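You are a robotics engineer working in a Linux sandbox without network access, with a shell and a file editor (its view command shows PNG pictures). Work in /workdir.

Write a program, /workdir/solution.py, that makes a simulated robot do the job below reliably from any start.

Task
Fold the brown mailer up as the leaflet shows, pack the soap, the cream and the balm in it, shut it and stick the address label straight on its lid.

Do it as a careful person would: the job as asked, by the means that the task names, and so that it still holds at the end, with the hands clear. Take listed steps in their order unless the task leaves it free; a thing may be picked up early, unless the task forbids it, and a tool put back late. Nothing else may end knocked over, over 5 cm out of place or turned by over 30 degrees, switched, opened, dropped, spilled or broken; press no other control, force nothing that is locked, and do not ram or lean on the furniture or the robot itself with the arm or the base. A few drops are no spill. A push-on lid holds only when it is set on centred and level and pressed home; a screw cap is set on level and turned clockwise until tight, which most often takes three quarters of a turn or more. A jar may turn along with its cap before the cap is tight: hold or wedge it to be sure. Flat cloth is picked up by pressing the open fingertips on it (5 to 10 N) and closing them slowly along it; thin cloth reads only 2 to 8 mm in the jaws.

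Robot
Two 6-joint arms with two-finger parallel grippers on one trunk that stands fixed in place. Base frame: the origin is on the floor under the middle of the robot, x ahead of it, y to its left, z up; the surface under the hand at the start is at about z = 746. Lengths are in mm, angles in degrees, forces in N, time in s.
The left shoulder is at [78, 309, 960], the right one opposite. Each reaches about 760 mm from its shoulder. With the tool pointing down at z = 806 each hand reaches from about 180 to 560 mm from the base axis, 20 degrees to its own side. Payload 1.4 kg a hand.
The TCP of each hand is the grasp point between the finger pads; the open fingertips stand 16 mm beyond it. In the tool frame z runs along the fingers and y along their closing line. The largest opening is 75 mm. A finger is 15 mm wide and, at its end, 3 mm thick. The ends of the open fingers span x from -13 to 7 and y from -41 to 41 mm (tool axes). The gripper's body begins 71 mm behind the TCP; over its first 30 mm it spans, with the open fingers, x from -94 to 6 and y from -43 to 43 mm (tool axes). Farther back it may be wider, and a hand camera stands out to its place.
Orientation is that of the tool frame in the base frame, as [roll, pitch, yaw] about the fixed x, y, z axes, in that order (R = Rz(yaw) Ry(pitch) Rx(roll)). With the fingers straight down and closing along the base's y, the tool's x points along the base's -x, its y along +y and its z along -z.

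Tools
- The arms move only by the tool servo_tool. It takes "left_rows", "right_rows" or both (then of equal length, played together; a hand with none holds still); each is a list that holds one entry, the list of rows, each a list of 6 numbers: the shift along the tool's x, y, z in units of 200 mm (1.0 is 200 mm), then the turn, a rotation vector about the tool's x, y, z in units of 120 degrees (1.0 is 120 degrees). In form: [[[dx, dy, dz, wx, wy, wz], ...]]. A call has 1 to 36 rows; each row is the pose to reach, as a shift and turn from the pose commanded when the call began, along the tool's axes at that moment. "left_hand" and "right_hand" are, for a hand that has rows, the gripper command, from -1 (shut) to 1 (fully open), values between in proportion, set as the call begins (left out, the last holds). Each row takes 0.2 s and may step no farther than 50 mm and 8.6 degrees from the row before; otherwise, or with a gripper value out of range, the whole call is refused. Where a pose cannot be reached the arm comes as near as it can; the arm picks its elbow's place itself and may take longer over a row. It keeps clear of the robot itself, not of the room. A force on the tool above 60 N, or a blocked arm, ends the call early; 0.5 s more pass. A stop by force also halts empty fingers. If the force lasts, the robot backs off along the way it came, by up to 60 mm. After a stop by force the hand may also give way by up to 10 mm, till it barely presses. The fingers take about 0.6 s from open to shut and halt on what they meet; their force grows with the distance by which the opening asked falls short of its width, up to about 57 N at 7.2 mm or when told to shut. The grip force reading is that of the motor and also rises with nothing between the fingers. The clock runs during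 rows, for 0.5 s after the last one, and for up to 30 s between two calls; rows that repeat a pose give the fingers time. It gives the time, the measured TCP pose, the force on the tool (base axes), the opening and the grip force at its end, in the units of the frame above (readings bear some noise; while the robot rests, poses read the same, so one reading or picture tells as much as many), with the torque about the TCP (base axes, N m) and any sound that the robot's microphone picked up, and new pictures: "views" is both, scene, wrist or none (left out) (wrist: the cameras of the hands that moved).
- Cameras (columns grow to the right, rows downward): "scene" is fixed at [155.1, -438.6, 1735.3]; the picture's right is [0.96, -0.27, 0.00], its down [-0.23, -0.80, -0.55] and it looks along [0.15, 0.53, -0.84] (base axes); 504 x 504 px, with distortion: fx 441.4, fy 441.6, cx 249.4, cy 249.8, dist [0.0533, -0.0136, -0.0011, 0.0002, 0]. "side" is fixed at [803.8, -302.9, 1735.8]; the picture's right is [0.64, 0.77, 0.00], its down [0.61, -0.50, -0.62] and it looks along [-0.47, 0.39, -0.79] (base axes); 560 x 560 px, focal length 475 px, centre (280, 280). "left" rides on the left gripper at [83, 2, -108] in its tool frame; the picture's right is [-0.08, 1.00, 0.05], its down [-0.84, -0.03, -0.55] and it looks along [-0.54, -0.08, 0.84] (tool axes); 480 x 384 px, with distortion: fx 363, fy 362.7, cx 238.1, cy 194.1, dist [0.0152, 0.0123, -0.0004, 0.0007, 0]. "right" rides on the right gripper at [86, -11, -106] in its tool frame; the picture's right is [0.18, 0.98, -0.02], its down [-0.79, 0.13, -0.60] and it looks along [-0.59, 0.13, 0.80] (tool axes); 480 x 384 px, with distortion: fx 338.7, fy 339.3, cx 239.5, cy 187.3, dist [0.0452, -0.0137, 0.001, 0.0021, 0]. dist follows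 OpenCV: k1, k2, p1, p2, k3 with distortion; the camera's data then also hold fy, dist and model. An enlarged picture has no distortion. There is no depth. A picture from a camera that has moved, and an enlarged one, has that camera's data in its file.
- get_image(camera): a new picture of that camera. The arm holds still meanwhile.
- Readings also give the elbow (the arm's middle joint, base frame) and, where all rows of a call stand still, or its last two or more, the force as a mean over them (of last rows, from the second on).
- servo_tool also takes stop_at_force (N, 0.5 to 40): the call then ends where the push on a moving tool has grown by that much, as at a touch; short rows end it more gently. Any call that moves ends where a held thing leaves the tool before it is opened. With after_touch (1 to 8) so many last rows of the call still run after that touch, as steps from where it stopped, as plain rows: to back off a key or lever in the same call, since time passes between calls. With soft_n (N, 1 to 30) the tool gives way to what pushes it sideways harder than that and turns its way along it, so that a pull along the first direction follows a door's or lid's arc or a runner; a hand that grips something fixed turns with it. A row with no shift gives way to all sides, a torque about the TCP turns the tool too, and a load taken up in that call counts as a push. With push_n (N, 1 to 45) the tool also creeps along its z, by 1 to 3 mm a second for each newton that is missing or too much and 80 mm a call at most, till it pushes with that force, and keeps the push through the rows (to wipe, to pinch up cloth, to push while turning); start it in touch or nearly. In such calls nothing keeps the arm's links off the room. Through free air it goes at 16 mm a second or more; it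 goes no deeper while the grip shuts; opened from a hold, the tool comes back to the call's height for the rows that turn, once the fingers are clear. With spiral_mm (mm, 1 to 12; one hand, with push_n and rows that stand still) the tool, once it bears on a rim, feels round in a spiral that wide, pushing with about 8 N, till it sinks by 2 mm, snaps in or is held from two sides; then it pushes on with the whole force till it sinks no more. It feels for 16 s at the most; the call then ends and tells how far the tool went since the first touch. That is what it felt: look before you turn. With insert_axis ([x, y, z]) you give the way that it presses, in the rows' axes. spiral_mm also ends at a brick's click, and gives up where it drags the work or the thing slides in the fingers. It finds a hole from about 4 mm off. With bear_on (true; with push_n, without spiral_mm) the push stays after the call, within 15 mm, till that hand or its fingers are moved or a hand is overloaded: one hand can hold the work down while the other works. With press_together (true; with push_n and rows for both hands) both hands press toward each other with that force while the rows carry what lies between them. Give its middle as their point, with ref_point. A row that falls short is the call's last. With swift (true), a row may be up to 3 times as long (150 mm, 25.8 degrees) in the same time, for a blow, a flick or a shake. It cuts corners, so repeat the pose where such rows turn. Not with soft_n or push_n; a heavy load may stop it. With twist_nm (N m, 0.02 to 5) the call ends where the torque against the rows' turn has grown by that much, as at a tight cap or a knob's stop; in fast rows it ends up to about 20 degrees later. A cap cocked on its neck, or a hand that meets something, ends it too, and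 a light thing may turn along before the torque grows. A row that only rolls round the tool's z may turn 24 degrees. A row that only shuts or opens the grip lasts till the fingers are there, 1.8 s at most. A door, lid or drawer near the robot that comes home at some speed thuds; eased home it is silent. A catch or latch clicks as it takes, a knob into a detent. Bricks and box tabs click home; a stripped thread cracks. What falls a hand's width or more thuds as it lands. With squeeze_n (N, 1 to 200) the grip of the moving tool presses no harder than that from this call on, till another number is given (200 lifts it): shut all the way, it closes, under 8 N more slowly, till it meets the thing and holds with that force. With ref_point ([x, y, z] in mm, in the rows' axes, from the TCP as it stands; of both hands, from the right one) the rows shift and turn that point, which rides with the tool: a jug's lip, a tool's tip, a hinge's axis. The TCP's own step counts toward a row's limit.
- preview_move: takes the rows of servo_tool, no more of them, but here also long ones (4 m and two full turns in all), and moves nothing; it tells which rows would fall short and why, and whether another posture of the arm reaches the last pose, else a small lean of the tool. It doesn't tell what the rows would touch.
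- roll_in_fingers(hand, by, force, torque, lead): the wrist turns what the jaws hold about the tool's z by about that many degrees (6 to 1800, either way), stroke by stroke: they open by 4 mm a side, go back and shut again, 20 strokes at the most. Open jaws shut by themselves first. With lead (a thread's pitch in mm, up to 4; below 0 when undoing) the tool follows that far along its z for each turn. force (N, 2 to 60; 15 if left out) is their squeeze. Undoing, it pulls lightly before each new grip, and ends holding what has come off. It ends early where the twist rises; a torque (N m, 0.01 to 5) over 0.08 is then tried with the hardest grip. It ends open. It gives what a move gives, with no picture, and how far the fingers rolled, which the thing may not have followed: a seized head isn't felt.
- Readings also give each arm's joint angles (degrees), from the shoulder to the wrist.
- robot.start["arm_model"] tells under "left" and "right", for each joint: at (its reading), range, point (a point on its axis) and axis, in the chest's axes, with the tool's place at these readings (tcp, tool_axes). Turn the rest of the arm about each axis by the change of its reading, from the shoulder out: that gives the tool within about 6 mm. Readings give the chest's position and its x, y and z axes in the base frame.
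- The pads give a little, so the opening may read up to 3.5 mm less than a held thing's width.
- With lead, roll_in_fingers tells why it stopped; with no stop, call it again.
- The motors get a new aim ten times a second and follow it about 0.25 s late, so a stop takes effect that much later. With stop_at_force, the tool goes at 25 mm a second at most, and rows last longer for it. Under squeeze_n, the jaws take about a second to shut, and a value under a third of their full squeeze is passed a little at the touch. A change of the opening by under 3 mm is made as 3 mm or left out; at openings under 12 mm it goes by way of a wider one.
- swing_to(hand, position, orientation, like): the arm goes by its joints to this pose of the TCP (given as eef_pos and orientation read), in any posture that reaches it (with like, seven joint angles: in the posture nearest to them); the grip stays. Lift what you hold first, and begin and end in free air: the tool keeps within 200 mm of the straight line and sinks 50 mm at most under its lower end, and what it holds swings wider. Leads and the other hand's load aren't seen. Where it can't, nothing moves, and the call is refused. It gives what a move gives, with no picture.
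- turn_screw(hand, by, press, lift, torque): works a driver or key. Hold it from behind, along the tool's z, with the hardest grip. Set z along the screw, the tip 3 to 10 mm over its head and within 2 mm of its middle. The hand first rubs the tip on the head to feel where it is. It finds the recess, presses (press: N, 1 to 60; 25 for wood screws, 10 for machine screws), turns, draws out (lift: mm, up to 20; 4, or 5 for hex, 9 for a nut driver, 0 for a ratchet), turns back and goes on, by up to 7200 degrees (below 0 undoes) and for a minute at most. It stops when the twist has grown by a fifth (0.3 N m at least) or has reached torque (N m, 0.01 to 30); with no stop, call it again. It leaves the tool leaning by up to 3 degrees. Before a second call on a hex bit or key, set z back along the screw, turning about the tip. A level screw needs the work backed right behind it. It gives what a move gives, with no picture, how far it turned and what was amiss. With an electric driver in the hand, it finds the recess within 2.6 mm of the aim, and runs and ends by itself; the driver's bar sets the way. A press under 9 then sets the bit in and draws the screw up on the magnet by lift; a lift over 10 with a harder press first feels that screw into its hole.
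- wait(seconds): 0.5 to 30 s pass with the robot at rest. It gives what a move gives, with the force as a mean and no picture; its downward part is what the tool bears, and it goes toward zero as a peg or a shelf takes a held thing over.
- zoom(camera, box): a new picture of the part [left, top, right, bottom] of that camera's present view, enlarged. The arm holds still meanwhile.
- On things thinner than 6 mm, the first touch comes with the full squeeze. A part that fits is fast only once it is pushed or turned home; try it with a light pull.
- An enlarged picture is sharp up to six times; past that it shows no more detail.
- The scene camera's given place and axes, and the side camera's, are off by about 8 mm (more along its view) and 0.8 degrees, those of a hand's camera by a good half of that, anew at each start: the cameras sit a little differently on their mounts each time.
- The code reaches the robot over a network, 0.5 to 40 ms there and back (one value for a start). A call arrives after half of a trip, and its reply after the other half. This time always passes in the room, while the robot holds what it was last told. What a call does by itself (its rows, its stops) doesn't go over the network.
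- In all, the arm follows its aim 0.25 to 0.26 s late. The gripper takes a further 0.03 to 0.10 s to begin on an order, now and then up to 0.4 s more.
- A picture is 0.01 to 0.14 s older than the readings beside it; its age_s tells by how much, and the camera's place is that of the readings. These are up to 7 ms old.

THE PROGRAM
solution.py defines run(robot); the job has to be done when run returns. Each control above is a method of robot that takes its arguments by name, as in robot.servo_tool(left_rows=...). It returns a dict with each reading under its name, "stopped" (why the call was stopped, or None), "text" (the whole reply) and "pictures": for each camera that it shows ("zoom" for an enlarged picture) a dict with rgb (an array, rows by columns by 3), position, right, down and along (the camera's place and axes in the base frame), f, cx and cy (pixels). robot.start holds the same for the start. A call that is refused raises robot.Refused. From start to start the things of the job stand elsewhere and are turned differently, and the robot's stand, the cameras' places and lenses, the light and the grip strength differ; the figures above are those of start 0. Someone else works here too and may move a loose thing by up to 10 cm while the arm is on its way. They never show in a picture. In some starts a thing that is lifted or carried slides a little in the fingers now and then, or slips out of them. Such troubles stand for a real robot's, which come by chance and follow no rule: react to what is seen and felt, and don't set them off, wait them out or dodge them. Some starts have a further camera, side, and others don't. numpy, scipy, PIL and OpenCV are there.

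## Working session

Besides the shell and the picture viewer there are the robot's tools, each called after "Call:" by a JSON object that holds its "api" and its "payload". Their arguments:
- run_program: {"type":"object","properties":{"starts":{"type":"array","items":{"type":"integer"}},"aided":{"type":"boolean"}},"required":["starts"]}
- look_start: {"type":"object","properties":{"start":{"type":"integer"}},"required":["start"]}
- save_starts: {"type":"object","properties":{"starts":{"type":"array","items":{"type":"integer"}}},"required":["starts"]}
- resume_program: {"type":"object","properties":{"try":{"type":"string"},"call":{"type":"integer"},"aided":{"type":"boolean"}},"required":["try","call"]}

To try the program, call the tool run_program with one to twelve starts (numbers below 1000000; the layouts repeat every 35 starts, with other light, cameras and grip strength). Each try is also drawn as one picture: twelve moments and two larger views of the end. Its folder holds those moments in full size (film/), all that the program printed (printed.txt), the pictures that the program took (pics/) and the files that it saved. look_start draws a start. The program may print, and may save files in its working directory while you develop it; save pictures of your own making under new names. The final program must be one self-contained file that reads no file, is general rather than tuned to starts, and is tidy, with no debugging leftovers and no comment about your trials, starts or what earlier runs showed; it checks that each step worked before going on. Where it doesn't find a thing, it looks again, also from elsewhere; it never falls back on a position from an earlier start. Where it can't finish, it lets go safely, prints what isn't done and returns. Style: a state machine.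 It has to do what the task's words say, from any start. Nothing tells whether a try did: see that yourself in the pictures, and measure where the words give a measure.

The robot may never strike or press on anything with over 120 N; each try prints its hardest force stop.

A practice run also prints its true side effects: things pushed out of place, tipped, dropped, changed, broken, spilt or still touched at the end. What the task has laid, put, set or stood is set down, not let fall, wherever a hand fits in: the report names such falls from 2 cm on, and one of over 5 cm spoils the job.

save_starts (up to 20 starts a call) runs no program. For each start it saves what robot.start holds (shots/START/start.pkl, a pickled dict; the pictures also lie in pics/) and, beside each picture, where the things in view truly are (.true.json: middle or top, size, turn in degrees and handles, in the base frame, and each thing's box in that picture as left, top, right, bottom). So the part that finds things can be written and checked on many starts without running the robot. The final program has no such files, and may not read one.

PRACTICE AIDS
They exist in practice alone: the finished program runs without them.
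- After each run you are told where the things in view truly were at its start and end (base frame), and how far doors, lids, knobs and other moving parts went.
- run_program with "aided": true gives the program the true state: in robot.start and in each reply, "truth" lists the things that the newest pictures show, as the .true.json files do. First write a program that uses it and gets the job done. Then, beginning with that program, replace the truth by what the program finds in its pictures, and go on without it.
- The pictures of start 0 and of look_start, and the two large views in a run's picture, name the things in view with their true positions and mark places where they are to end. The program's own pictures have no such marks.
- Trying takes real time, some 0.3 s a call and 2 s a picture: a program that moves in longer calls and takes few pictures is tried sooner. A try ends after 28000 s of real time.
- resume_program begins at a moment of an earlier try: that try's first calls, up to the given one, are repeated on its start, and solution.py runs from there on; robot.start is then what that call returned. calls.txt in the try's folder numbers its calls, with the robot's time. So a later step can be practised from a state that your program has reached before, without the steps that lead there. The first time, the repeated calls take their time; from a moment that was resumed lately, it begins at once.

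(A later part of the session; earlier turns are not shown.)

View /workdir/view/a.png

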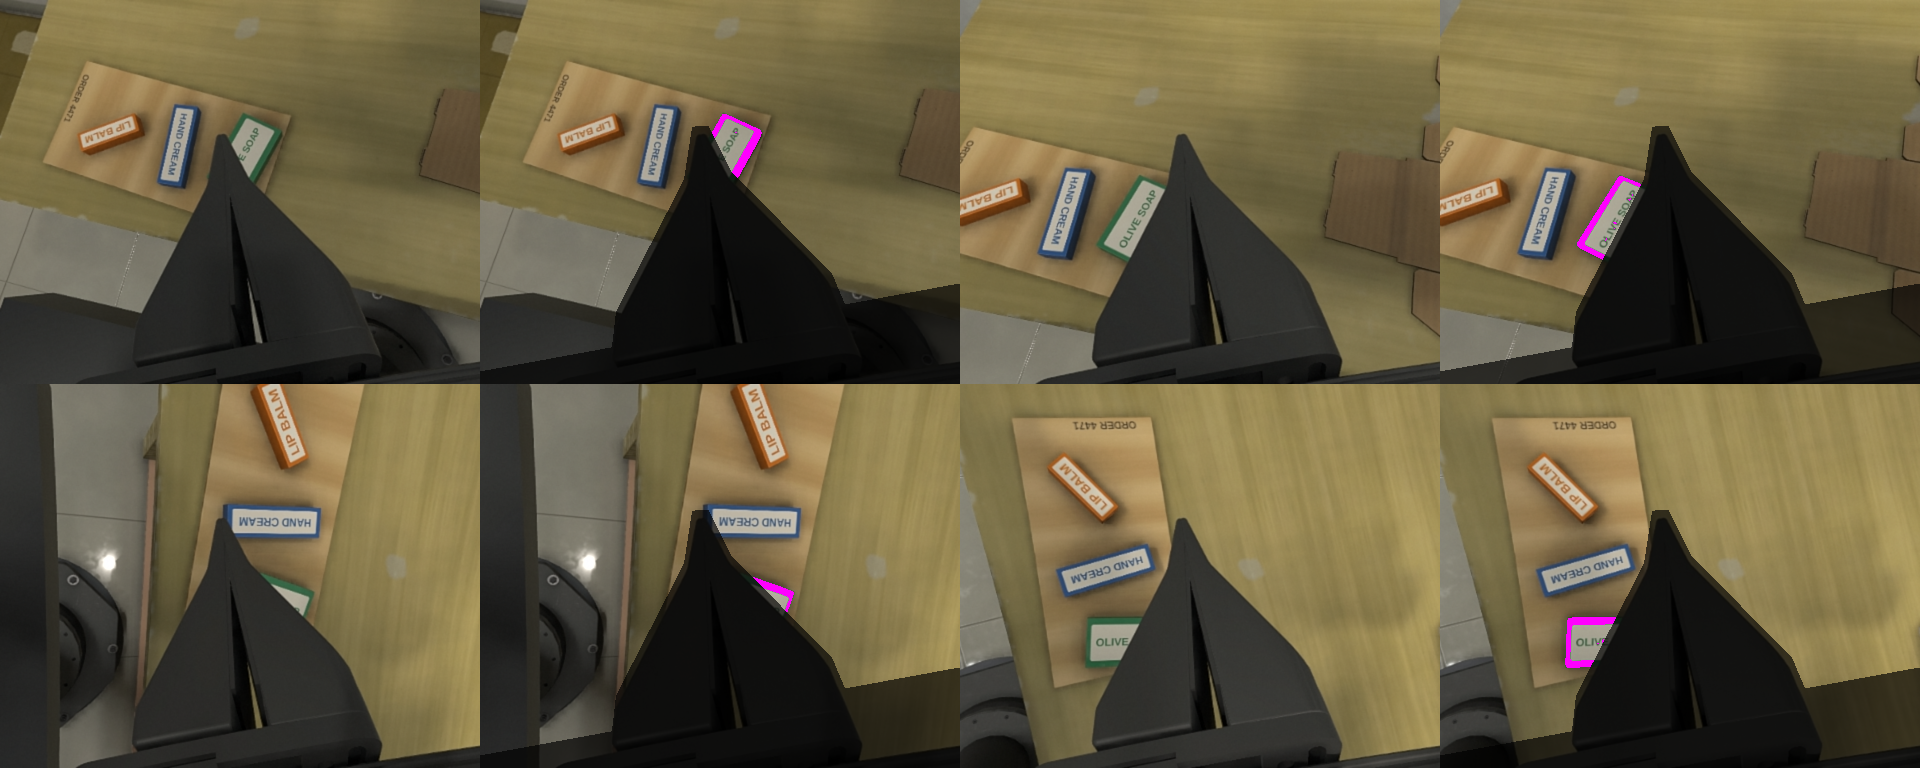

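```bash
cd /workdir && export OMP_NUM_THREADS=1 && tools/nn 080_start179 'CHECKPOINT peel' 16 300; python3 tools/calls.py 080_start179 464 467 right | cut -c1-250; python3 tools/show.py 080_start179 -c 3 -s 480 -n 464 470
```

```text
463 == peel 
465 found address label [392.6 -374.4] err [0.7 -0.8 -0.3 -0.1] [0. 0.]
465 label plan (1, 0) 40 55 0 1.31
466 !! {'stopped': 'stopped in row 14 (right hand): the force on the tool passed its limit at 69 N (the readings are from after the stop); the commanded pose is now the measured one'}
467 FAILURE a move of the right hand ended early ['state_peel', 'take_label', 'go', 'play']
473 == peel 
477 look [0.1 -0.4 -0.] 78%/3 Lwing 75(3) Rwing 76(1) WRONG Lwing 75/89 3s
479 found address label [392.8 -376.2] err [0.8 -2.6 -0.1 -0.2] [0. 0.]
479 label plan (1, 10) 40 55 0 1.34
480 !! {'stopped': 'stopped in row 31 (right hand): the force on the tool passed its limit at 76 N (the readings are from after the stop); the commanded pose is now the measured one'}
481 FAILURE a move of the right hand ended early ['state_peel', 'take_label', 'go', 'play']
487 == peel 
491 look [0. 0.2 0.] 77%/3 WRONG Rwing 76/89 3s
493 found address label [392.7 -374.3] err [0.7 -0.7 -0.5 -0.1] [0. 0.]
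493 label plan (1, 0) 40 55 0 1.30
494 !! {'stopped': 'stopped in row 14 (right hand): the force on the tool passed its limit at 72 N (the readings are from after the stop); the commanded pose is now the measured one'}
464 servo r at [ -39 -379  162] goal [ -36 -379  163] w 0.0 g 39 F [0 0 1] 85/22/-112   
466 servo r at [ -78 -408   86] goal [ -67 -411   87] w 27.8 g 0 F [-1  0  5] -173/41/-84   stopped in row 14 (right hand): the force on the tool passed its limit
467 swing r at [ -78 -408   86] goal [ -78 -408   86] w 28.1 g 0 F [-3  1  2] -173/41/-84   
/workdir/runs/080_start179 3
```

View /workdir/view/a.png

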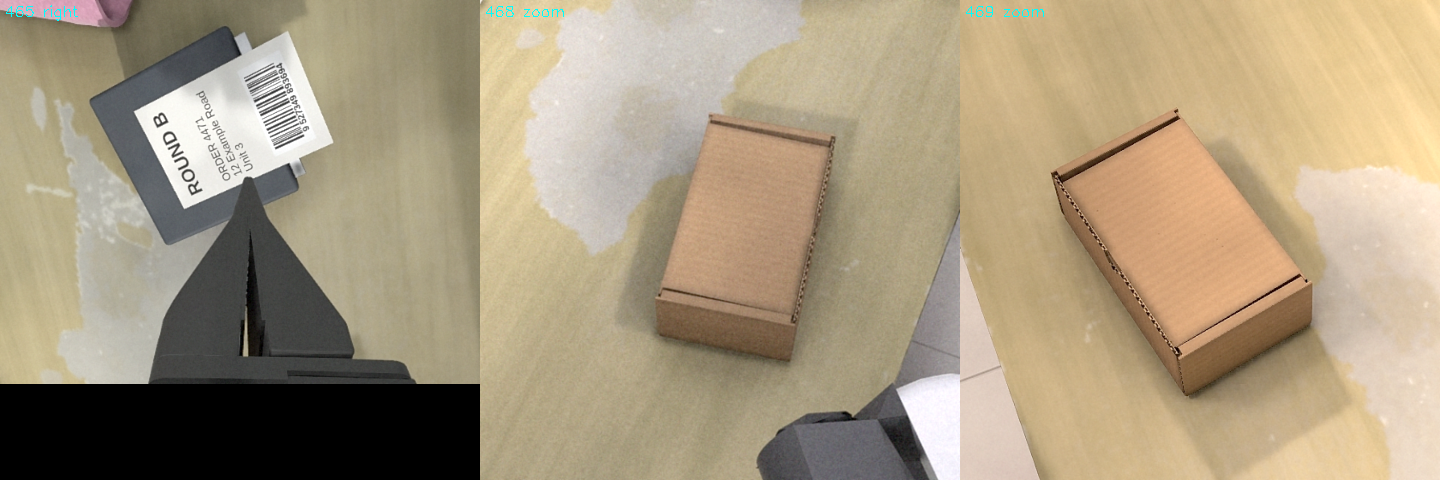

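```bash
cd /workdir && export OMP_NUM_THREADS=1 && ls runs/080_start179 | head -50 | tr '\n' ' '; ls runs/080_start179/film | tr '\n' ' '; sed -n 464,468p runs/080_start179/calls.txt | cut -c1-200; cat > /tmp/t179.py <<'E'
import sys; sys.path.insert(0,'/workdir/tools')
from data import *
L=load('080_start179')
for e in L:
    if e['n']==466: print(e['reply']['text'][:900])
fs=sorted(glob.glob('/workdir/runs/080_start179/ck_*.pkl'),key=lambda f:int(f.split('_')[-1][:-4]))
job=job_of('080_start179',[f.split('_')[-1] for f in fs].index('473.pkl'))
e=[e for e in L if e['n']==465][0]
a=job.arms['right']; a.q,a.slack,a.opening=e['q']['right']; a.wanted=a.q
before,*under=(job.at_feeder(1,0,40,28,*k) for k in ((10,-11),(-8,-11),(-9,3)))
path=job.route('right',before,28)+[before]+through(before,under,40)
m=inv(job.label.place)
for i,p in enumerate(path): print(i+1,apply(m@p,TIP),a.joints(p).round(0),job.room('right',p,28).round(0))
print(job.obstacles.keys())
for t in all_truth(L).values():
    if 'mailer' not in t['name']: print({k:v for k,v in t.items() if k!='box'})
E
python3 /tmp/t179.py
```

```text
calls.txt ck_0.pkl ck_121.pkl ck_135.pkl ck_155.pkl ck_193.pkl ck_201.pkl ck_209.pkl ck_230.pkl ck_252.pkl ck_257.pkl ck_265.pkl ck_273.pkl ck_285.pkl ck_299.pkl ck_309.pkl ck_314.pkl ck_324.pkl ck_329.pkl ck_339.pkl ck_344.pkl ck_354.pkl ck_362.pkl ck_384.pkl ck_419.pkl ck_430.pkl ck_463.pkl ck_473.pkl ck_487.pkl ck_75.pkl ck_90.pkl film film.png log.pkl notes.txt pics printed.txt solution.py 00_0s.png 01_35s.png 02_73s.png 03_98s.png 04_144s.png 05_214s.png 06_310s.png 07_432s.png 08_605s.png 09_714s.png 10_843s.png 11_954s.png 464 902.5 s servo_tool
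465 902.5 s get_image
466 906.4 s servo_tool
467 907.1 s swing_to
468 907.1 s zoom
clock: 906.4
left_eef_pos: [243.3, 429.3, 977.8]
left_orientation: [180.0, 8.0, -144.6]
left_contact_force: [-0.3, -0.3, 0.1]
left_torque: [0.01, -0.02, 0.0]
left_grip_width: 0.0
left_grip_force: 38.6
left_joint angles: [-35.2, -8.2, 0.0, 111.8, 68.4, 90.1, 0.2]
left_elbow: [45.0, 290.0, 1221.1]
right_eef_pos: [337.0, -367.6, 842.3]
right_orientation: [-141.3, 0.8, -79.9]
right_contact_force: [-1.1, -0.1, 4.7]
right_torque: [-0.07, 0.0, 0.02]
right_grip_width: 27.8
right_grip_force: 0.1
right_joint angles: [-14.8, -13.9, 0.0, 164.3, -6.2, 74.2, -109.5]
right_elbow: [17.9, -288.9, 1215.9]
right joints allow a turn about the tool's z of: [240.0, 0.0]
chest position: [-0.2, 0.0, 960.0]
chest axes: [[1.0, 0.0, 0.0002], [0.0, 1.0, -0.0001], [-0.0002, 0.0001, 1.0]]
stops so far: 1, the hardest at 69 N
stopped in row 14 (right hand): the force on the tool passed its limit at 69 N (the readings 
1 [-12.2  25.1  77.2] [  9.  17. 104.  63. 108. -65.] [149.  40. 160. 261.  77. 590.  38. 150. 476. 178.]
2 [-17.7  21.9  67.3] [  7.  12. 111.  56. 104. -70.] [139.  40. 152. 275.  67. 605.  38. 189. 480. 166.]
3 [-23.3  18.8  57.4] [  4.   7. 118.  49. 100. -75.] [129.  40. 145. 290.  57. 615.  38. 231. 483. 153.]
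4 [-28.8  15.7  47.5] [  1.   2. 126.  42.  96. -81.] [119.  40. 138. 309.  48. 626.  38. 223. 484. 138.]
5 [-34.3  12.5  37.6] [ -1.  -3. 134.  33.  92. -86.] [108.  40. 132. 329.  39. 635.  38. 189. 485. 123.]
6 [-39.8   9.4  27.7] [ -5.  -7. 142.  25.  88. -92.] [ 97.  40. 126. 352.  33. 645.  38. 154. 484. 105.]
7 [-45.3   6.3  17.8] [ -8. -10. 150.  15.  83. -98.] [ 85.  40. 108. 373.  28. 654.  38. 118. 482.  86.]
8 [-50.8   3.1   7.9] [ -12.  -12.  158.    4.   79. -105.] [ 74.  40.  90. 380.  21. 662.  38.  79. 479.  65.]
9 [-56.3   0.   -2. ] [ -16.  -11.  166.   -9.   74. -112.] [ 63.  40.  74. 386.  18. 671.  38.  39. 478.  48.]
10 [-56.3   0.   -2. ] [ -16.  -11.  166.   -9.   74. -112.] [ 63.  40.  74. 386.  18. 671.  38.  39. 478.  48.]
11 [-50.3   0.   -2. ] [ -16.  -10.  165.  -10.   74. -111.] [ 63.  40.  74. 380.  14. 667.  38.  43. 480.  54.]
12 [-44.3  -0.   -2. ] [ -15.   -8.  164.  -11.   75. -110.] [ 63.  40.  75. 374.  11. 664.  38.  47. 481.  60.]
13 [-38.3   0.   -2. ] [ -14.   -7.  163.  -11.   75. -110.] [ 63.  40.  75. 368.  10. 660.  38.  51. 483.  66.]
14 [-37.8   0.    5. ] [ -14.   -9.  162.   -8.   75. -110.] [ 70.  40.  82. 368.  17. 661.  38.  51. 481.  66.]
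15 [-37.3  -0.   12. ] [ -14.  -11.  161.   -5.   75. -109.] [ 77.  40.  88. 367.  19. 663.  38.  52. 479.  67.]
dict_keys(['right', 'leaflet', 'feeder', 'board'])
{'name': 'soap', 'centre': [457.0, 474.0, 770.0], 'size': [88.0, 52.0, 17.0], 'yaw': -50.0, 'tilt': 0, 'foot_top_z': [761.0, 778.0]}
{'name': 'cream', 'centre': [523.0, 418.0, 771.0], 'size': [97.0, 30.0, 19.0], 'yaw': 68.0, 'tilt': 0, 'foot_top_z': [761.0, 781.0]}
{'name': 'balm', 'centre': [593.0, 383.0, 771.0], 'size': [67.0, 21.0, 19.0], 'yaw': -37.0, 'tilt': 0, 'foot_top_z': [761.0, 781.0]}
{'name': 'address label', 'centre': [390.0, -364.0, 831.0], 'size': [76.0, 114.0, 0.0], 'yaw': -80.0, 'tilt': 0, 'foot_top_z': [830.0, 832.0]}
{'name': 'label feeder', 'centre': [415.0, -360.0, 793.0], 'size': [120.0, 118.0, 75.0], 'yaw': -80.0, 'tilt': 0, 'foot_top_z': [756.0, 831.0]}
{'name': 'teal t-shirt', 'centre': [290.0, -569.0, 793.0], 'corners': [[401.0, -528.0, 761.0], [211.0, -515.0, 759.0], [178.0, -627.0, 761.0], [302.0, -649.0, 763.0]], 'top_z': 880.0, 'own_corners': [[280.0, -648.0, 757.0], [278.0, -574.0, 757.0], [388.0, -531.0, 757.0], [202.0, -613.0, 757.0]], 'lies_open': 0.19, 'neck': [312.0, -487.0, 761.0]}
{'name': 'washcloth', 'centre': [502.0, -554.0, 777.0], 'corners': [[582.0, -515.0, 772.0], [465.0, -468.0, 767.0], [401.0, -613.0, 758.0], [511.0, -623.0, 772.0]], 'top_z': 817.0, 'own_corners': [[486.0, -600.0, 759.0], [566.0, -521.0, 759.0], [470.0, -530.0, 795.0], [401.0, -613.0, 758.0]], 'lies_open': 0.28}
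{'name': 'order board', 'centre': [529.0, 434.0, 759.0], 'size': [162.0, 261.0, 6.0], 'yaw': 61.0, 'tilt': 0, 'foot_top_z': [756.0, 761.0]}
{'name': 'left drawer of the table', 'centre': [466.0, 313.0, 661.0], 'handles': [[276.0, 334.0, 671.0]], 'moves': 'slides', 'axis': [-0.99, 0.11, 0.0], 'now': 0.0, 'shut_open': [0.0, 310.0]}
```

```bash
cd /workdir && export OMP_NUM_THREADS=1 && cat src/d_plan.py | sed -n 1,100p; cat > /tmp/t179b.py <<'E'
import pickle,glob,numpy as np
np.set_printoptions(precision=0,suppress=True,linewidth=200)
out=[]
for f in sorted(glob.glob('/workdir/runs/0[6-8]*/log.pkl')):
    try: L=pickle.load(open(f,'rb'))
    except Exception as ex: continue
    for e in L:
        r=e['reply']
        for h in ('left','right'):
            q=r.get(h+'_joint angles')
            if q is not None and q[3]>155 and e['tool']=='servo_tool':
                out.append((q[3],f.split('/')[-2],e['n'],h[0],np.array(q)[[0,1,3,4,5,6]],np.array(r[h+'_contact_force']),(r['stopped'] or '')[:20]))
out.sort(key=lambda o:-o[0])
seen=set()
for o in out:
    k=(o[1],round(o[0]))
    if k in seen: continue
    seen.add(k); print(*o[1:])
    if len(seen)>25: break
E
python3 /tmp/t179b.py
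```

```text
from c_rig import *  # DEV


# ---------------------------------------------------------------- room to move

def hand_spheres(opening):
    """Spheres (x, y, z, radius) in tool axes that fill the gripper and its camera."""
    spheres = []
    for z in (14.5, 11.5, 8.5, 5.5, 2, -2, -7, -13, -21, -31, -42, -53):
        r = np.interp(z, FINGER_Z, FINGER_HALF) / 2
        back = np.interp(z, (-53, -46, -33, 16), (-95, -73, -53, -6))
        for x in np.linspace(6.5 - r, back + 1.3 * r, 2 + int((6.5 - back) / (8 + 2 * r))):
            spheres += [(x, s * (opening / 2 + r), z, r + 0.5) for s in (1, -1)]
    reach = max(39, opening / 2 + 24) - 11
    spheres += [(x, y, -74, 14) for x in np.linspace(-4, -85, 4) for y in np.linspace(-reach, reach, 4)]
    spheres += [(-44, 0, z, 30) for z in (-105, -135)] + [(-80, 0, -98, 17), (84, 0, -120, 21)]
    spheres += [(x, 0, -120, 9) for x in (-5, 15, 35, 55)]
    return np.array(spheres, float)


LINK_BLEND = np.array([np.eye(5)[i] * (1 - s) + np.eye(5)[i + 1] * s for i in (0, 1) for s in np.arange(0, 1, 0.2)]
                      + list(np.eye(5)[2:]))
LINK_RADII = vec(48, 38, 38, 38, 48, 52, 42, 38, 38, 38, 44, 40, 48)


def body_spheres(arm, poses, opening=0.0, loaded=False):
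    """Centres (pose, sphere, 3) and radii of the whole arm at these tool poses, and its joints' margins."""
    poses = np.asarray(poses)
    q, joints = arm.posture(poses)
    hand = np.vstack([hand_spheres(opening), *arm.load * loaded])
    centres = hand[:, :3] @ np.swapaxes(poses[..., :3, :3], -1, -2) + poses[..., None, :3, 3]
    return np.concatenate([centres, LINK_BLEND @ joints], -2), np.r_[hand[:, 3], LINK_RADII], arm.chain.margin(q)


Block = namedtuple("Block", "place half")


def box_distance(points, place, half):
    d = np.abs(apply(inv(place), points)) - half
    return np.linalg.norm(np.maximum(d, 0), axis=-1) + np.minimum(d.max(-1), 0)


def plate_gap(arm, q, opening, push=np.zeros(3)):
    """Room left before the robot would refuse these postures as too near its own mounting plate."""
    tools = arm.chain.links(q + arm.lead(q, push))[0]
    hand = hand_spheres(opening)
    hand = np.vstack([hand[hand[:, 3] > 6], (-44, 0, -175, 38)])
    centres = hand[:, :3] @ np.swapaxes(tools[..., :3, :3], -1, -2) + tools[..., None, :3, 3]
    plate = frame(p=arm.chain.points[0] * vec(1, 0, 1) - 80 * EZ)
    return (box_distance(centres, plate, vec(126, 430, 36)) - hand[:, 3]).min(-1)


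def sphere_gap(a, ra, b, rb):
    """Least gap between two sets of spheres; leading axes broadcast."""
    a, b = a.astype(np.float32), b.astype(np.float32)
    d2 = (a * a).sum(-1)[..., :, None] + (b * b).sum(-1)[..., None, :] - 2 * a @ np.swapaxes(b, -1, -2)
    return (np.sqrt(np.maximum(d2, 0)) - (ra[:, None] + rb).astype(np.float32)).min((-1, -2))


def card_distance(points, place, angles, skip=()):
    """Distance of points from the mailer's panels."""
    best = np.full(points.shape[:-1], 90.0)
    for name, t in folded(angles).items():
        if name not in skip:
            p = apply(inv(place @ t), points)
            above = np.maximum(np.abs(p[..., 2] - MID) - MID, 0)
            near = above < best
            beside = PANELS[name].outside(p[near][:, :2])
            best[near] = np.minimum(best[near], np.where(above[near] > 0, np.hypot(above[near], np.maximum(beside, 0)),
                                                         np.maximum(beside, -6)))
    return best


# How far (mm) a degree of each joint moves the hand.
LEVER = vec(8, 8, 7, 4.5, 3.5, 2)


def joint_line(a, b):
    return np.linspace(a, b, 2 + int(np.linalg.norm((b - a) * LEVER) / 7))[1:]


def search_way(start, goal, free):
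    """Corners of a free way in joint space, found by growing a tree from each end."""
    random = np.random.default_rng(0)
    trees = [[(start, None)], [(goal, None)]]

    def grow(tree, aim):
        i = int(np.argmin([np.linalg.norm((aim - q) * LEVER) for q, _ in tree]))
        line = joint_line(tree[i][0], aim)
        count = 0
        for first in range(0, len(line), 12):
            if count == first:
                count += int(np.cumprod(free(line[first:first + 12])).sum())
        if count > 2 or count == len(line):
            tree.append((line[-1 if count == len(line) else count - 2], i))
        return count == len(line)

    def branch(tree, i):
        return [] if i is None else [tree[i][0]] + branch(tree, tree[i][1])

080_start179 480 r [  -4.  -12.  169.  -18.   92. -102.] [-1.  2.  4.] stopped in row 31 (r
080_start179 484 r [  -4.  -12.  168.  -18.   92. -102.] [-2.  0.  1.] 
080_start179 494 r [ -15.  -14.  165.   -6.   74. -110.] [-3.  0.  5.] stopped in row 14 (r
080_start179 470 r [ -15.  -14.  164.   -6.   74. -110.] [-3.  0.  2.] 
062_start31 312 r [ 25.  39. 164. -87.  60.  99.] [1. 0. 3.] 
064_start31 385 r [ 37.  11. 164. -52.  96.  97.] [0. 0. 0.] 
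080_start178 182 l [  7.   8. 163. -10.  79.  82.] [ 1. -1.  2.] 
067_start105 111 l [-15.  -2. 161. -15.  31. 110.] [ 1.  1. -0.] 
072_start105 120 l [-14.  -3. 161. -15.  31. 110.] [1. 0. 0.] 
080_start181 181 l [ 13.  31. 159. -50.  68.  82.] [-0.  0.  1.] 
072_start133 267 l [  5.  12. 159. -10.  78. 102.] [-0.  0.  2.] 
063_start31 307 r [ 22.  13. 158. -71.  60. -81.] [-2. -1.  3.] 
062_start31 305 r [ 24.  40. 158. -86.  59.  98.] [ 0. -1.  5.] 
064_start31 379 r [ 36.  16. 158. -51.  95.  96.] [ 1. -2.  2.] 
068_start133 257 l [  3.  14. 157. -10.  78. 100.] [0. 1. 2.] 
080_start178 185 l [  2.  18. 157. -25.  75.  79.] [ 2.  1. -1.] 
080_start182 108 l [ -3.   4. 157. -20.  39. -18.] [2. 1. 0.] 
072_start117 118 l [ 13.  20. 157. -60.  52.   4.] [2. 1. 1.] 
064_start31 317 r [ 26.  14. 157. -72.  64. -80.] [-1. -1.  3.] 
066_start115 193 l [ 21.  15. 157. -32.  84.  80.] [1. 0. 3.] 
066_start31 99 l [ 12.   3. 157. -25.  55.  -7.] [3. 0. 1.] 
080_start176 109 l [ -1.  -3. 157. -17.  44. -21.] [1. 0. 2.] 
067_start117 119 l [ 12.  21. 157. -58.  52.   3.] [ 1. -1.  3.] 
080_start179 202 l [ 22.  14. 157. -25.  89.  88.] [1. 1. 2.] 
064_start31 384 r [ 35.  15. 156. -48.  95.  96.] [-0.  0. -1.] 
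080_start180 516 r [  8.  16. 156. -46. 114. -82.] [ 1. -0. -1.] 
```

```bash
cd /workdir && export OMP_NUM_THREADS=1 && sed -n '/^class Chain/,$p' src/a_kin.py; cat > /tmp/t179c.py <<'E'
import sys; sys.path.insert(0,'/workdir/tools')
from data import *
job=job_of('080_start179',-1); a=job.arms['right']; c=a.chain
print(c.low,c.high,c.points)
for q in ([-16,-11,166,-9,74,-112],[-15,-14,165,-6,74,-110],[-4,-12,169,-18,92,-102],[7,8,163,-10,79,82],[-15,-2,161,-15,31,110],[5,12,159,-10,78,102],[37,11,164,-52,96,97],[25,39,164,-87,60,99]):
    q=np.array(q,float); tool,pts,axes=c.links(q); j=c.posture(tool)[1]
    print(q,'joints r,z:',[(round(float(np.hypot(*(p-c.points[0])[:2]))),round(float(p[2]-c.points[0][2]))) for p in j],'dist to shoulder',np.linalg.norm(j[2:]-j[0],axis=1))
print(a.errors[:6])
E
python3 /tmp/t179c.py
```

```text
class Chain:
    """Forward and inverse kinematics of one arm, from the model that the robot gives."""

    def __init__(self, start, hand):
        m = start["arm_model"][hand]
        chest = frame(np.array(start["chest axes"], float).T, start["chest position"])
        self.at = np.array(m["at"], float)[JOINTS]
        self.low, self.high = np.array(m["range"], float)[JOINTS].T
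        self.points = apply(chest, np.array(m["point"], float)[JOINTS])
        self.axes = unit(np.array(m["axis"], float)[JOINTS] @ chest[:3, :3].T)
        tool = chest @ frame(np.array(m["tool_axes"], float).T, m["tcp"])
        self.tool = frame(Rotation.from_matrix(tool[:3, :3]).as_matrix(), tool[:3, 3])

    def links(self, q):
        """The tool's pose, and a point and the direction of each joint's axis; leading axes of q broadcast."""
        a = np.radians(q - self.at)[..., None, None]
        k = np.swapaxes(np.cross(self.axes[:, None], np.eye(3)), 1, 2)
        t = np.tile(np.eye(4), a.shape)
        t[..., :3, :3] += np.sin(a) * k + (1 - np.cos(a)) * (k @ k)
        t[..., :3, 3:] = self.points[..., None] - t[..., :3, :3] @ self.points[..., None]
        for i in range(1, 6):
            t[..., i, :, :] = t[..., i - 1, :, :] @ t[..., i, :, :]
        points = t[..., :3, :3] @ self.points[..., None] + t[..., :3, 3:]
        return t[..., 5, :, :] @ self.tool, points[..., 0], (t[..., :3, :3] @ self.axes[..., None])[..., 0]

    def jacobian(self, q):
        t, points, axes = self.links(q)
        return t, np.vstack([np.cross(axes, t[:3, 3] - points).T * math.pi / 180, axes.T])

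    def solve(self, target, q):
        """Joint angles nearest to the pose, and by how much (mm plus degrees) they miss it."""
        q = np.array(q, float)
        weight = vec(1, 1, 1, 3, 3, 3)
        for _ in range(60):
            t, jac = self.jacobian(q)
            err = gap(t, target)
            if np.abs(err).max() < 0.01:
                break
            jac = jac * weight[:, None]
            step = np.linalg.solve(jac.T @ jac + 0.02 * np.eye(6), jac.T @ (err * weight))
            q = np.clip(q + step * min(1.0, 20 / np.abs(step).max()), self.low, self.high)
        return q, float(np.linalg.norm(err))

    def posture(self, poses):
        """Closed-form joint angles for many tool poses, with the places of elbow, forearm end and wrist."""
        base, shoulder, elbow, fore, pivot, _ = self.points
        upper, lower = np.linalg.norm(elbow - shoulder), np.linalg.norm(fore - elbow)
        centre = pivot + self.axes[4] * ((fore - pivot) @ self.axes[4])
        bend = math.degrees(math.acos((elbow - shoulder) @ (fore - elbow) / upper / lower)) - self.at[2]
        x, z = poses[..., :3, 0], poses[..., :3, 2]
        wrist = poses[..., :3, :3] @ apply(inv(self.tool), centre) + poses[..., :3, 3]
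        out = unit((wrist - base) * vec(1, 1, 0))
        side = np.cross(EZ, out)
        lean = (z * side).sum(-1)
        link = unit(z - lean[..., None] * side)
        end = wrist - np.linalg.norm(centre - fore) * link
        root = base + out * np.hypot(*(shoulder - base)[:2]) + EZ * (shoulder - base)[2]
        far = np.linalg.norm(end - root, axis=-1)
        lift = (np.arctan2(((end - root) * out).sum(-1), (end - root)[..., 2])
                - np.arccos(np.clip((upper ** 2 + far ** 2 - lower ** 2) / (2 * upper * far), -1, 1)))
        fold = np.degrees(np.arccos(np.clip((far ** 2 - upper ** 2 - lower ** 2) / (2 * upper * lower), -1, 1)))
        fold = np.where(fold > 8, fold - bend, -90)
        pitch = np.degrees(np.arctan2((link * out).sum(-1), link[..., 2]))
        rest = np.cross(side, link)
        roll = np.arctan2((x * np.cross(z, rest)).sum(-1), (x * rest).sum(-1))
        mirror = self.axes[0, 2]
        q = np.stack([mirror * np.degrees(np.arctan2(out[..., 1], out[..., 0])), np.degrees(lift), fold,
                      wrap(pitch - np.degrees(lift) - fold), 90 - mirror * np.degrees(np.arcsin(lean)),
                      mirror * np.degrees(roll)], -1)
        knee = root + upper * (np.sin(lift)[..., None] * out + np.cos(lift)[..., None] * EZ)
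        return q, np.stack([root, knee, end, wrist, wrist - 62 * rest], -2)

    def margin(self, q):
        return np.minimum(q - self.low, self.high - q).min(-1)
[-148.  -88.    2.  -88.    2. -118.] [173. 118. 175.  88. 178. 118.] [[  60.  -300.   919.2]
 [  78.8 -306.7  960.1]
 [ 105.4 -316.2 1222.6]
 [ 342.6 -401.2 1210. ]
 [ 380.3 -414.7 1136.3]
 [ 343.2 -401.7 1100.7]]
[ -16.  -11.  166.   -9.   74. -112.] joints r,z: [(20, 41), (30, 300), (127, 103), (169, 42), (220, 77)] dist to shoulder [124.4 148.9 203.5]
[ -15.  -14.  165.   -6.   74. -110.] joints r,z: [(20, 41), (44, 297), (127, 112), (170, 51), (221, 87)] dist to shoulder [128.7 150.2 205.8]
[  -4.  -12.  169.  -18.   92. -102.] joints r,z: [(20, 41), (35, 299), (116, 97), (165, 41), (211, 82)] dist to shoulder [111.3 144.6 195.8]
[  7.   8. 163. -10.  79.  82.] joints r,z: [(20, 41), (57, 302), (154, 70), (178, 0), (237, 20)] dist to shoulder [137.3 163.6 218. ]
[-15.  -2. 161. -15.  31. 110.] joints r,z: [(20, 41), (11, 305), (155, 97), (198, 38), (248, 74)] dist to shoulder [146.  178.1 230.6]
[  5.  12. 159. -10.  78. 102.] joints r,z: [(20, 41), (75, 299), (172, 66), (196, -3), (255, 17)] dist to shoulder [154.5 182.  236.4]
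[ 37.  11. 164. -52.  96.  97.] joints r,z: [(20, 41), (70, 300), (151, 61), (213, 21), (247, 73)] dist to shoulder [133.  194.6 229.5]
[ 25.  39. 164. -87.  60.  99.] joints r,z: [(20, 41), (186, 246), (146, -3), (212, -35), (239, 20)] dist to shoulder [133.1 206.8 220.3]
[-0.2  0.8  0.1 -3.1 -0.7  0.5]
```

```bash
cd /workdir && export OMP_NUM_THREADS=1 && cat > /tmp/t179c.py <<'E'
import sys; sys.path.insert(0,'/workdir/tools')
from data import *
job=job_of('080_start179',-1); a=job.arms['right']; c=a.chain
np.set_printoptions(precision=2)
for q in ([-14,-7,163,-11,75,-110],):
    q=np.array(q,float); t=c.links(q)[0]
    C=np.stack([apply(c.links(q+a.lead(q,ax))[0],TIP)-apply(t,TIP) for ax in np.eye(3)],1); print(np.linalg.inv(C), np.linalg.eigvals(np.linalg.inv(C)))
L=load('080_start179'); m=inv(job.label.place)
for e in L:
    if e['n'] in (466,467,470,480,481,484,494,495):
        p=m@e['pose']['right']; print(e['n'],'mid',apply(p,TIP),'tips',apply(p,(0,14,16)),apply(p,(0,-14,16)), e['reply']['clock'])
        if e['n']==466: print(e['reply']['text'][780:1500])
E
python3 /tmp/t179c.py; sed -n 478,481p runs/080_start179/calls.txt
```

```text
[[ 2.08 -0.32 -2.24]
 [-0.36  0.33  0.45]
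 [-2.29  0.41  2.7 ]] [4.74 0.1  0.27]
466 mid [-47.78   5.95  10.55] tips [-58.35   6.05   1.36] [-37.22   5.85  19.73] 906.4
ar: 1, the hardest at 69 N
stopped in row 14 (right hand): the force on the tool passed its limit at 69 N (the readings are from after the stop); the commanded pose is now the measured one
467 mid [-47.93   5.82  11.08] tips [-58.49   5.91   1.88] [-37.38   5.73  20.28] 907.1
470 mid [-47.99   5.87  11.08] tips [-58.55   5.95   1.88] [-37.44   5.79  20.28] 908.5
480 mid [-46.88   2.96  13.7 ] tips [-57.24   2.59   4.28] [-36.53   3.34  23.11] 930.4
481 mid [-46.36   2.89  13.99] tips [-56.72   2.51   4.58] [-36.01   3.26  23.41] 931.1
484 mid [-46.48   2.99  13.89] tips [-56.83   2.6    4.48] [-36.12   3.38  23.3 ] 932.5
494 mid [-47.65   6.67  10.81] tips [-58.19   6.68   1.59] [-37.11   6.66  20.03] 953.6
495 mid [-47.55   6.71  11.24] tips [-58.07   6.72   2.  ] [-37.03   6.7   20.48] 954.3
478 923.0 s servo_tool
479 923.0 s get_image
480 930.4 s servo_tool
481 931.1 s swing_to
```

```bash
cd /workdir && export OMP_NUM_THREADS=1
cat > /tmp/tl.py <<'E'
import sys; sys.path.insert(0,'/workdir/tools')
from data import *
ims=[]
for r in ('080_start180','080_start181','080_start183'):
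    L=load(r); notes=open(f'/workdir/runs/{r}/notes.txt').read()
    n0=int(re.search(r'\[(\d+) \d+s\] label pinched',notes)[1]); n1=int(re.search(r'\[(\d+) \d+s\] touched',notes)[1])
    for e in pics(L):
        (c,p),=e['reply']['pictures'].items()
        if n0<e['n']<n1 and c in HANDS:
            im=cv2.resize(p['rgb'],None,fx=.8,fy=.8,interpolation=cv2.INTER_AREA); cv2.putText(im,f"{r[-3:]} {e['n']} {c}",(4,16),0,.5,(0,255,255),1); ims.append(im)
    print(re.findall(r'label plan.*',notes))
sheet(ims,4,'/workdir/view/a.png')
E
python3 /tmp/tl.py
```

```text
['label plan (1, 10) 55 50 0 0.49']
['label plan (1, 10) 60 50 0 0.25']
['label plan (-1, 0) 40 50 30 3.58', 'label plan (-1, 0) 40 50 0 0.80']
```

View /workdir/view/a.png

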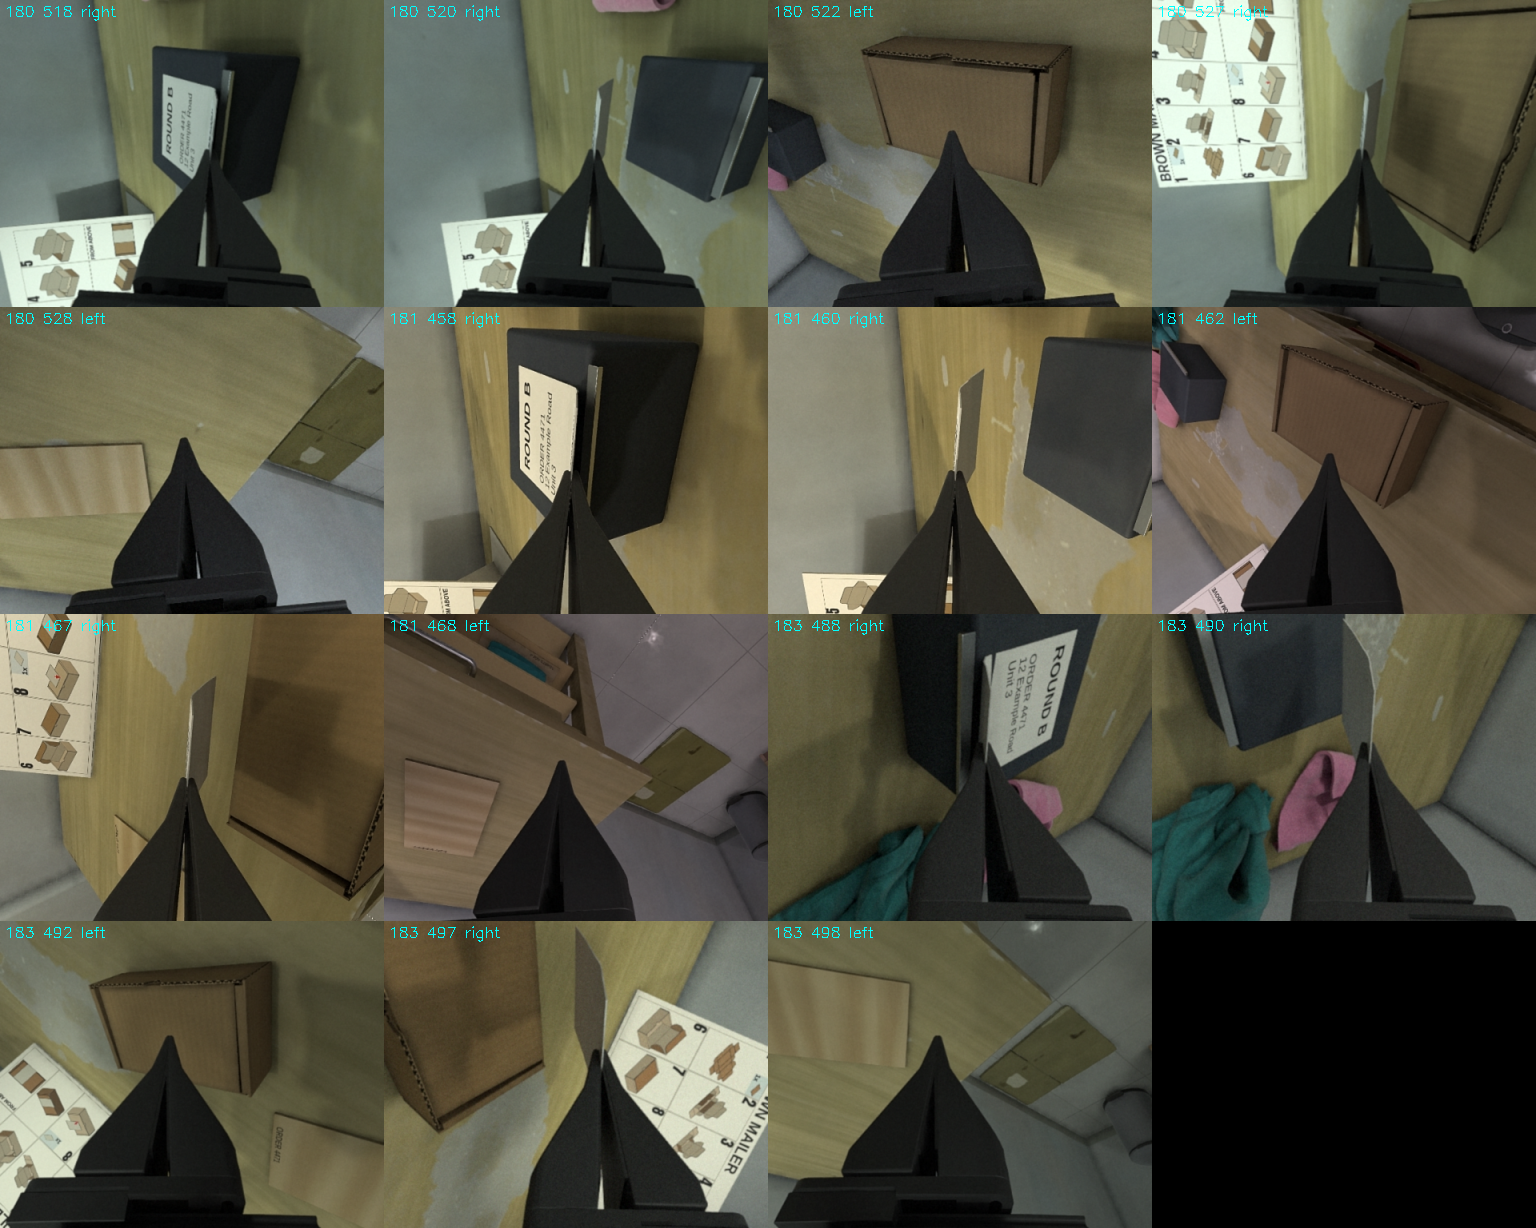

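```bash
cd /workdir && export OMP_NUM_THREADS=1 && cat > /tmp/tl2.py <<'E'
import pickle,re,numpy as np
from collections import Counter
for r in ('080_start180','080_start181','080_start183'):
    L=pickle.load(open(f'/workdir/runs/{r}/log.pkl','rb')); notes=open(f'/workdir/runs/{r}/notes.txt').read()
    n0=int(re.search(r'\[(\d+) \d+s\] label pinched',notes)[1]); n1=int(re.search(r'\[(\d+) \d+s\] laid',notes)[1])
    print([e['reply'].get('right_grip_width') for e in L if n0<=e['n']<=n1])
    print(sorted(Counter(e['reply']['right_grip_width'] for e in L if e['n']<n0 and e['reply'].get('right_grip_width',9)<1).items()))
E
python3 /tmp/tl2.py; grep -h "out of reach" runs/0[78]*/notes.txt | cut -c1-330 | sort | uniq | head -30
```

```text
[0.3, None, 0.3, None, 0.3, None, None, None, 0.3, 0.3, None, None, None, None, 0.3, 0.3]
[(0.0, 150)]
[0.2, None, 0.2, None, 0.2, None, None, None, 0.2, 0.2, None, None, None, None, 0.2, 0.2]
[(0.0, 137)]
[0.4, None, 0.4, None, 0.4, None, None, None, 0.4, 0.4, None, None, None, None, 0.4, 0.4]
[(0.0, 163)]
[227 442s] !! {'left hand out of reach, approached as far as the arm can': "row 1 (row 1: the arm can't take that pose from this posture; short by 0.0 mm and 6.0 degrees)"}
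[376 734s] !! {'right hand out of reach, approached as far as the arm can': 'row 7 (row 7: the arm would meet the other arm; short by 6.0 mm and 6.0 degrees)'}
[425 820s] !! {'left hand out of reach, approached as far as the arm can': 'row 1 (row 1: the arm would meet the other arm; short by 11.0 mm and 2.0 degrees)'}
```

```bash
cd /workdir && export OMP_NUM_THREADS=1 && tools/nn 080_start178 'CHECKPOINT roll left' 14 230; cat > /tmp/q.py <<'E'
import pickle,sys,numpy as np
np.set_printoptions(precision=1,suppress=True,linewidth=200)
L=pickle.load(open(f'/workdir/runs/{sys.argv[1]}/log.pkl','rb'))
for e in L:
    if int(sys.argv[2])<=e['n']<=int(sys.argv[3]) and e['tool']!='zoom':
        print(e['n'],e['tool'][:5],*[f"{h[0]} {e['q'][h][0]} w{e['q'][h][2]}" for h in sys.argv[4:]], e['place'][:2,3])
E
cp /tmp/q.py tools/q.py; python3 tools/q.py 080_start178 220 229 left; python3 tools/q.py 080_start182 421 426 left right;  python3 tools/q.py 080_start180 372 377 left right
```

```text
210 == roll left 
212 lid l at [66.9 68.9 120.1] err [-2.3 -1.1 0.5] F [3.7 1.6 -1.1] w 0.0 back=89
214 lid l at [100.8 69.5 113.4] err [0.1 -0.5 0.4] F [-6.9 -2.8 0.6] w 0.0 
219 look [5.4 0.4 -0.] 87%/3 front 84(99) back 85(99) 2s
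221 over l at [21.3 87.1 42.7] err [-6.7 3.2 -7.] F [1.1 0.2 4.4] w 61.7 Linner=32 Louter=91 Ltop=86 back=85 box[406, 119, 749] yaw12 front=83
225 shut l at [30.5 90.8 28.8] err [2.5 -4.5 7.1] F [-7.8 2.1 10.5] w 15.2 Lback ear=93 Lfront ear=93 Linner=96 Ltop=74 box[407, 118, 749] yaw11
226 sheared l at [30.9 93.9 30.6] err [2.9 1. 3.8] F [1.5 -5.3 5.9] w 10.8 Lback ear=90 Lfront ear=90 Linner=109 Ltop=70 box[409, 120, 750] yaw12 tilt1
227 !! {'left hand out of reach, approached as far as the arm can': "row 1 (row 1: the arm can't take that pose from this posture; short by 0.0 mm and 6.0 degrees)"}
228 FAILURE a move of the left hand ended early ['state_roll', 'roll_flap', 'grip', 'play']
242 == roll left box[404, 122, 749] yaw12
246 look [-2.1 3.9 0.4] 86%/3 Louter 90(96) Ltop 61(7) Linner 102(15) LfrontE 86(5) 7s
248 took r at [-58. -37.3 41.4] err [-1.5 0.7 -1.7] F [0.1 -0.9 0.9] w 2.5 Rfront ear=-9 box[401, 121, 749] yaw12 front=91
253 look [1.2 -1.1 0.1] 87%/3 UNSOUND front 90(49) WRONG LfrontE 82/90 3s
258 look [-2. 1.1 0.7] 85%/3 Louter 51(34) Ltop 14(16) LfrontE 88(3) WRONG Linner 103/65 3s
220 servo l [-23.2  14.2 137.1   9.5  52.1  -2.1] w61.7 [408.7 116.9]
221 servo l [ 16.2  12.7 149.6 -26.2  98.6  26.1] w61.7 [408.7 116.9]
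222 servo l [ 22.7  16.1 144.  -20.6 109.1  25.8] w51.8 [408.7 116.9]
223 servo l [ 23.2  18.5 143.3 -21.4 112.1  23.4] w34.4 [408.7 116.9]
224 servo l [ 22.7  18.9 143.9 -22.1 113.3  22.6] w20.5 [408.7 116.9]
225 servo l [ 21.8  18.7 144.9 -24.2 112.2  22.4] w15.2 [408.7 116.9]
226 servo l [ 18.5  17.4 147.8 -28.6 105.9  20.6] w10.8 [408.7 116.9]
227 servo l [ 19.1  17.3 147.6 -28.  107.1  19.2] w26.0 [408.7 116.9]
228 swing l [ 19.2  17.3 147.6 -28.  107.1  19.1] w26.0 [408.7 116.9]
421 servo l [ 36.2  17.5 135.7  -1.8 108.   33.8] w8.7 r [ 36.3  40.9  51.5  65.7  64.  -54.2] w46.5 [390.4  24.5]
422 servo l [ 36.2  17.5 135.7  -1.8 108.   33.8] w8.7 r [ 38.4  33.1  68.2  55.8  64.2 -51.9] w46.5 [390.4  24.5]
423 servo l [ 36.2  17.5 135.7  -1.8 108.   33.8] w8.7 r [ 38.7  32.4  71.6  53.1  64.2 -51.8] w46.5 [390.4  24.5]
424 servo l [ 36.2  17.5 135.7  -1.7 108.1  33.9] w8.7 r [ 38.8  32.3  73.4  51.5  64.2 -51.5] w46.5 [390.4  24.5]
425 servo l [ 36.2  17.4 136.   -0.8 108.1  33.8] w23.7 r [ 38.8  32.3  73.4  51.4  64.1 -51.5] w46.5 [390.4  24.5]
426 swing l [ 36.3  17.4 136.   -0.8 108.1  33.7] w23.7 r [ 38.8  32.3  73.4  51.4  64.1 -51.5] w46.5 [390.4  24.5]
372 get_i l [46.  24.9 79.7 64.  86.7 98. ] w0.0 r [-35.1  -7.6 111.7  68.4  90.1   0. ] w0.0 [385.3 -31.7]
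373 servo l [46.  24.9 79.7 64.  86.7 98. ] w0.0 r [ 25.2  21.7 136.6 -23.7  79.6 -12.6] w35.8 [385.3 -31.7]
374 servo l [46.  24.9 79.7 64.  86.7 98. ] w0.0 r [ 25.1  21.7 136.4 -23.   79.4 -12.7] w8.6 [385.3 -31.7]
375 servo l [46.  24.9 79.7 64.  86.7 98. ] w0.0 r [ 25.3  21.9 136.4 -22.9  79.4 -12.7] w8.6 [385.3 -31.7]
376 servo l [46.  24.9 79.7 64.  86.7 98. ] w0.0 r [ 37.9  14.9 145.5 -21.8 111.6  22. ] w8.6 [385.3 -31.7]
377 swing l [46.  24.9 79.7 64.  86.7 98. ] w0.0 r [ 37.9  15.  145.5 -21.9 111.7  22. ] w8.6 [385.3 -31.7]
```

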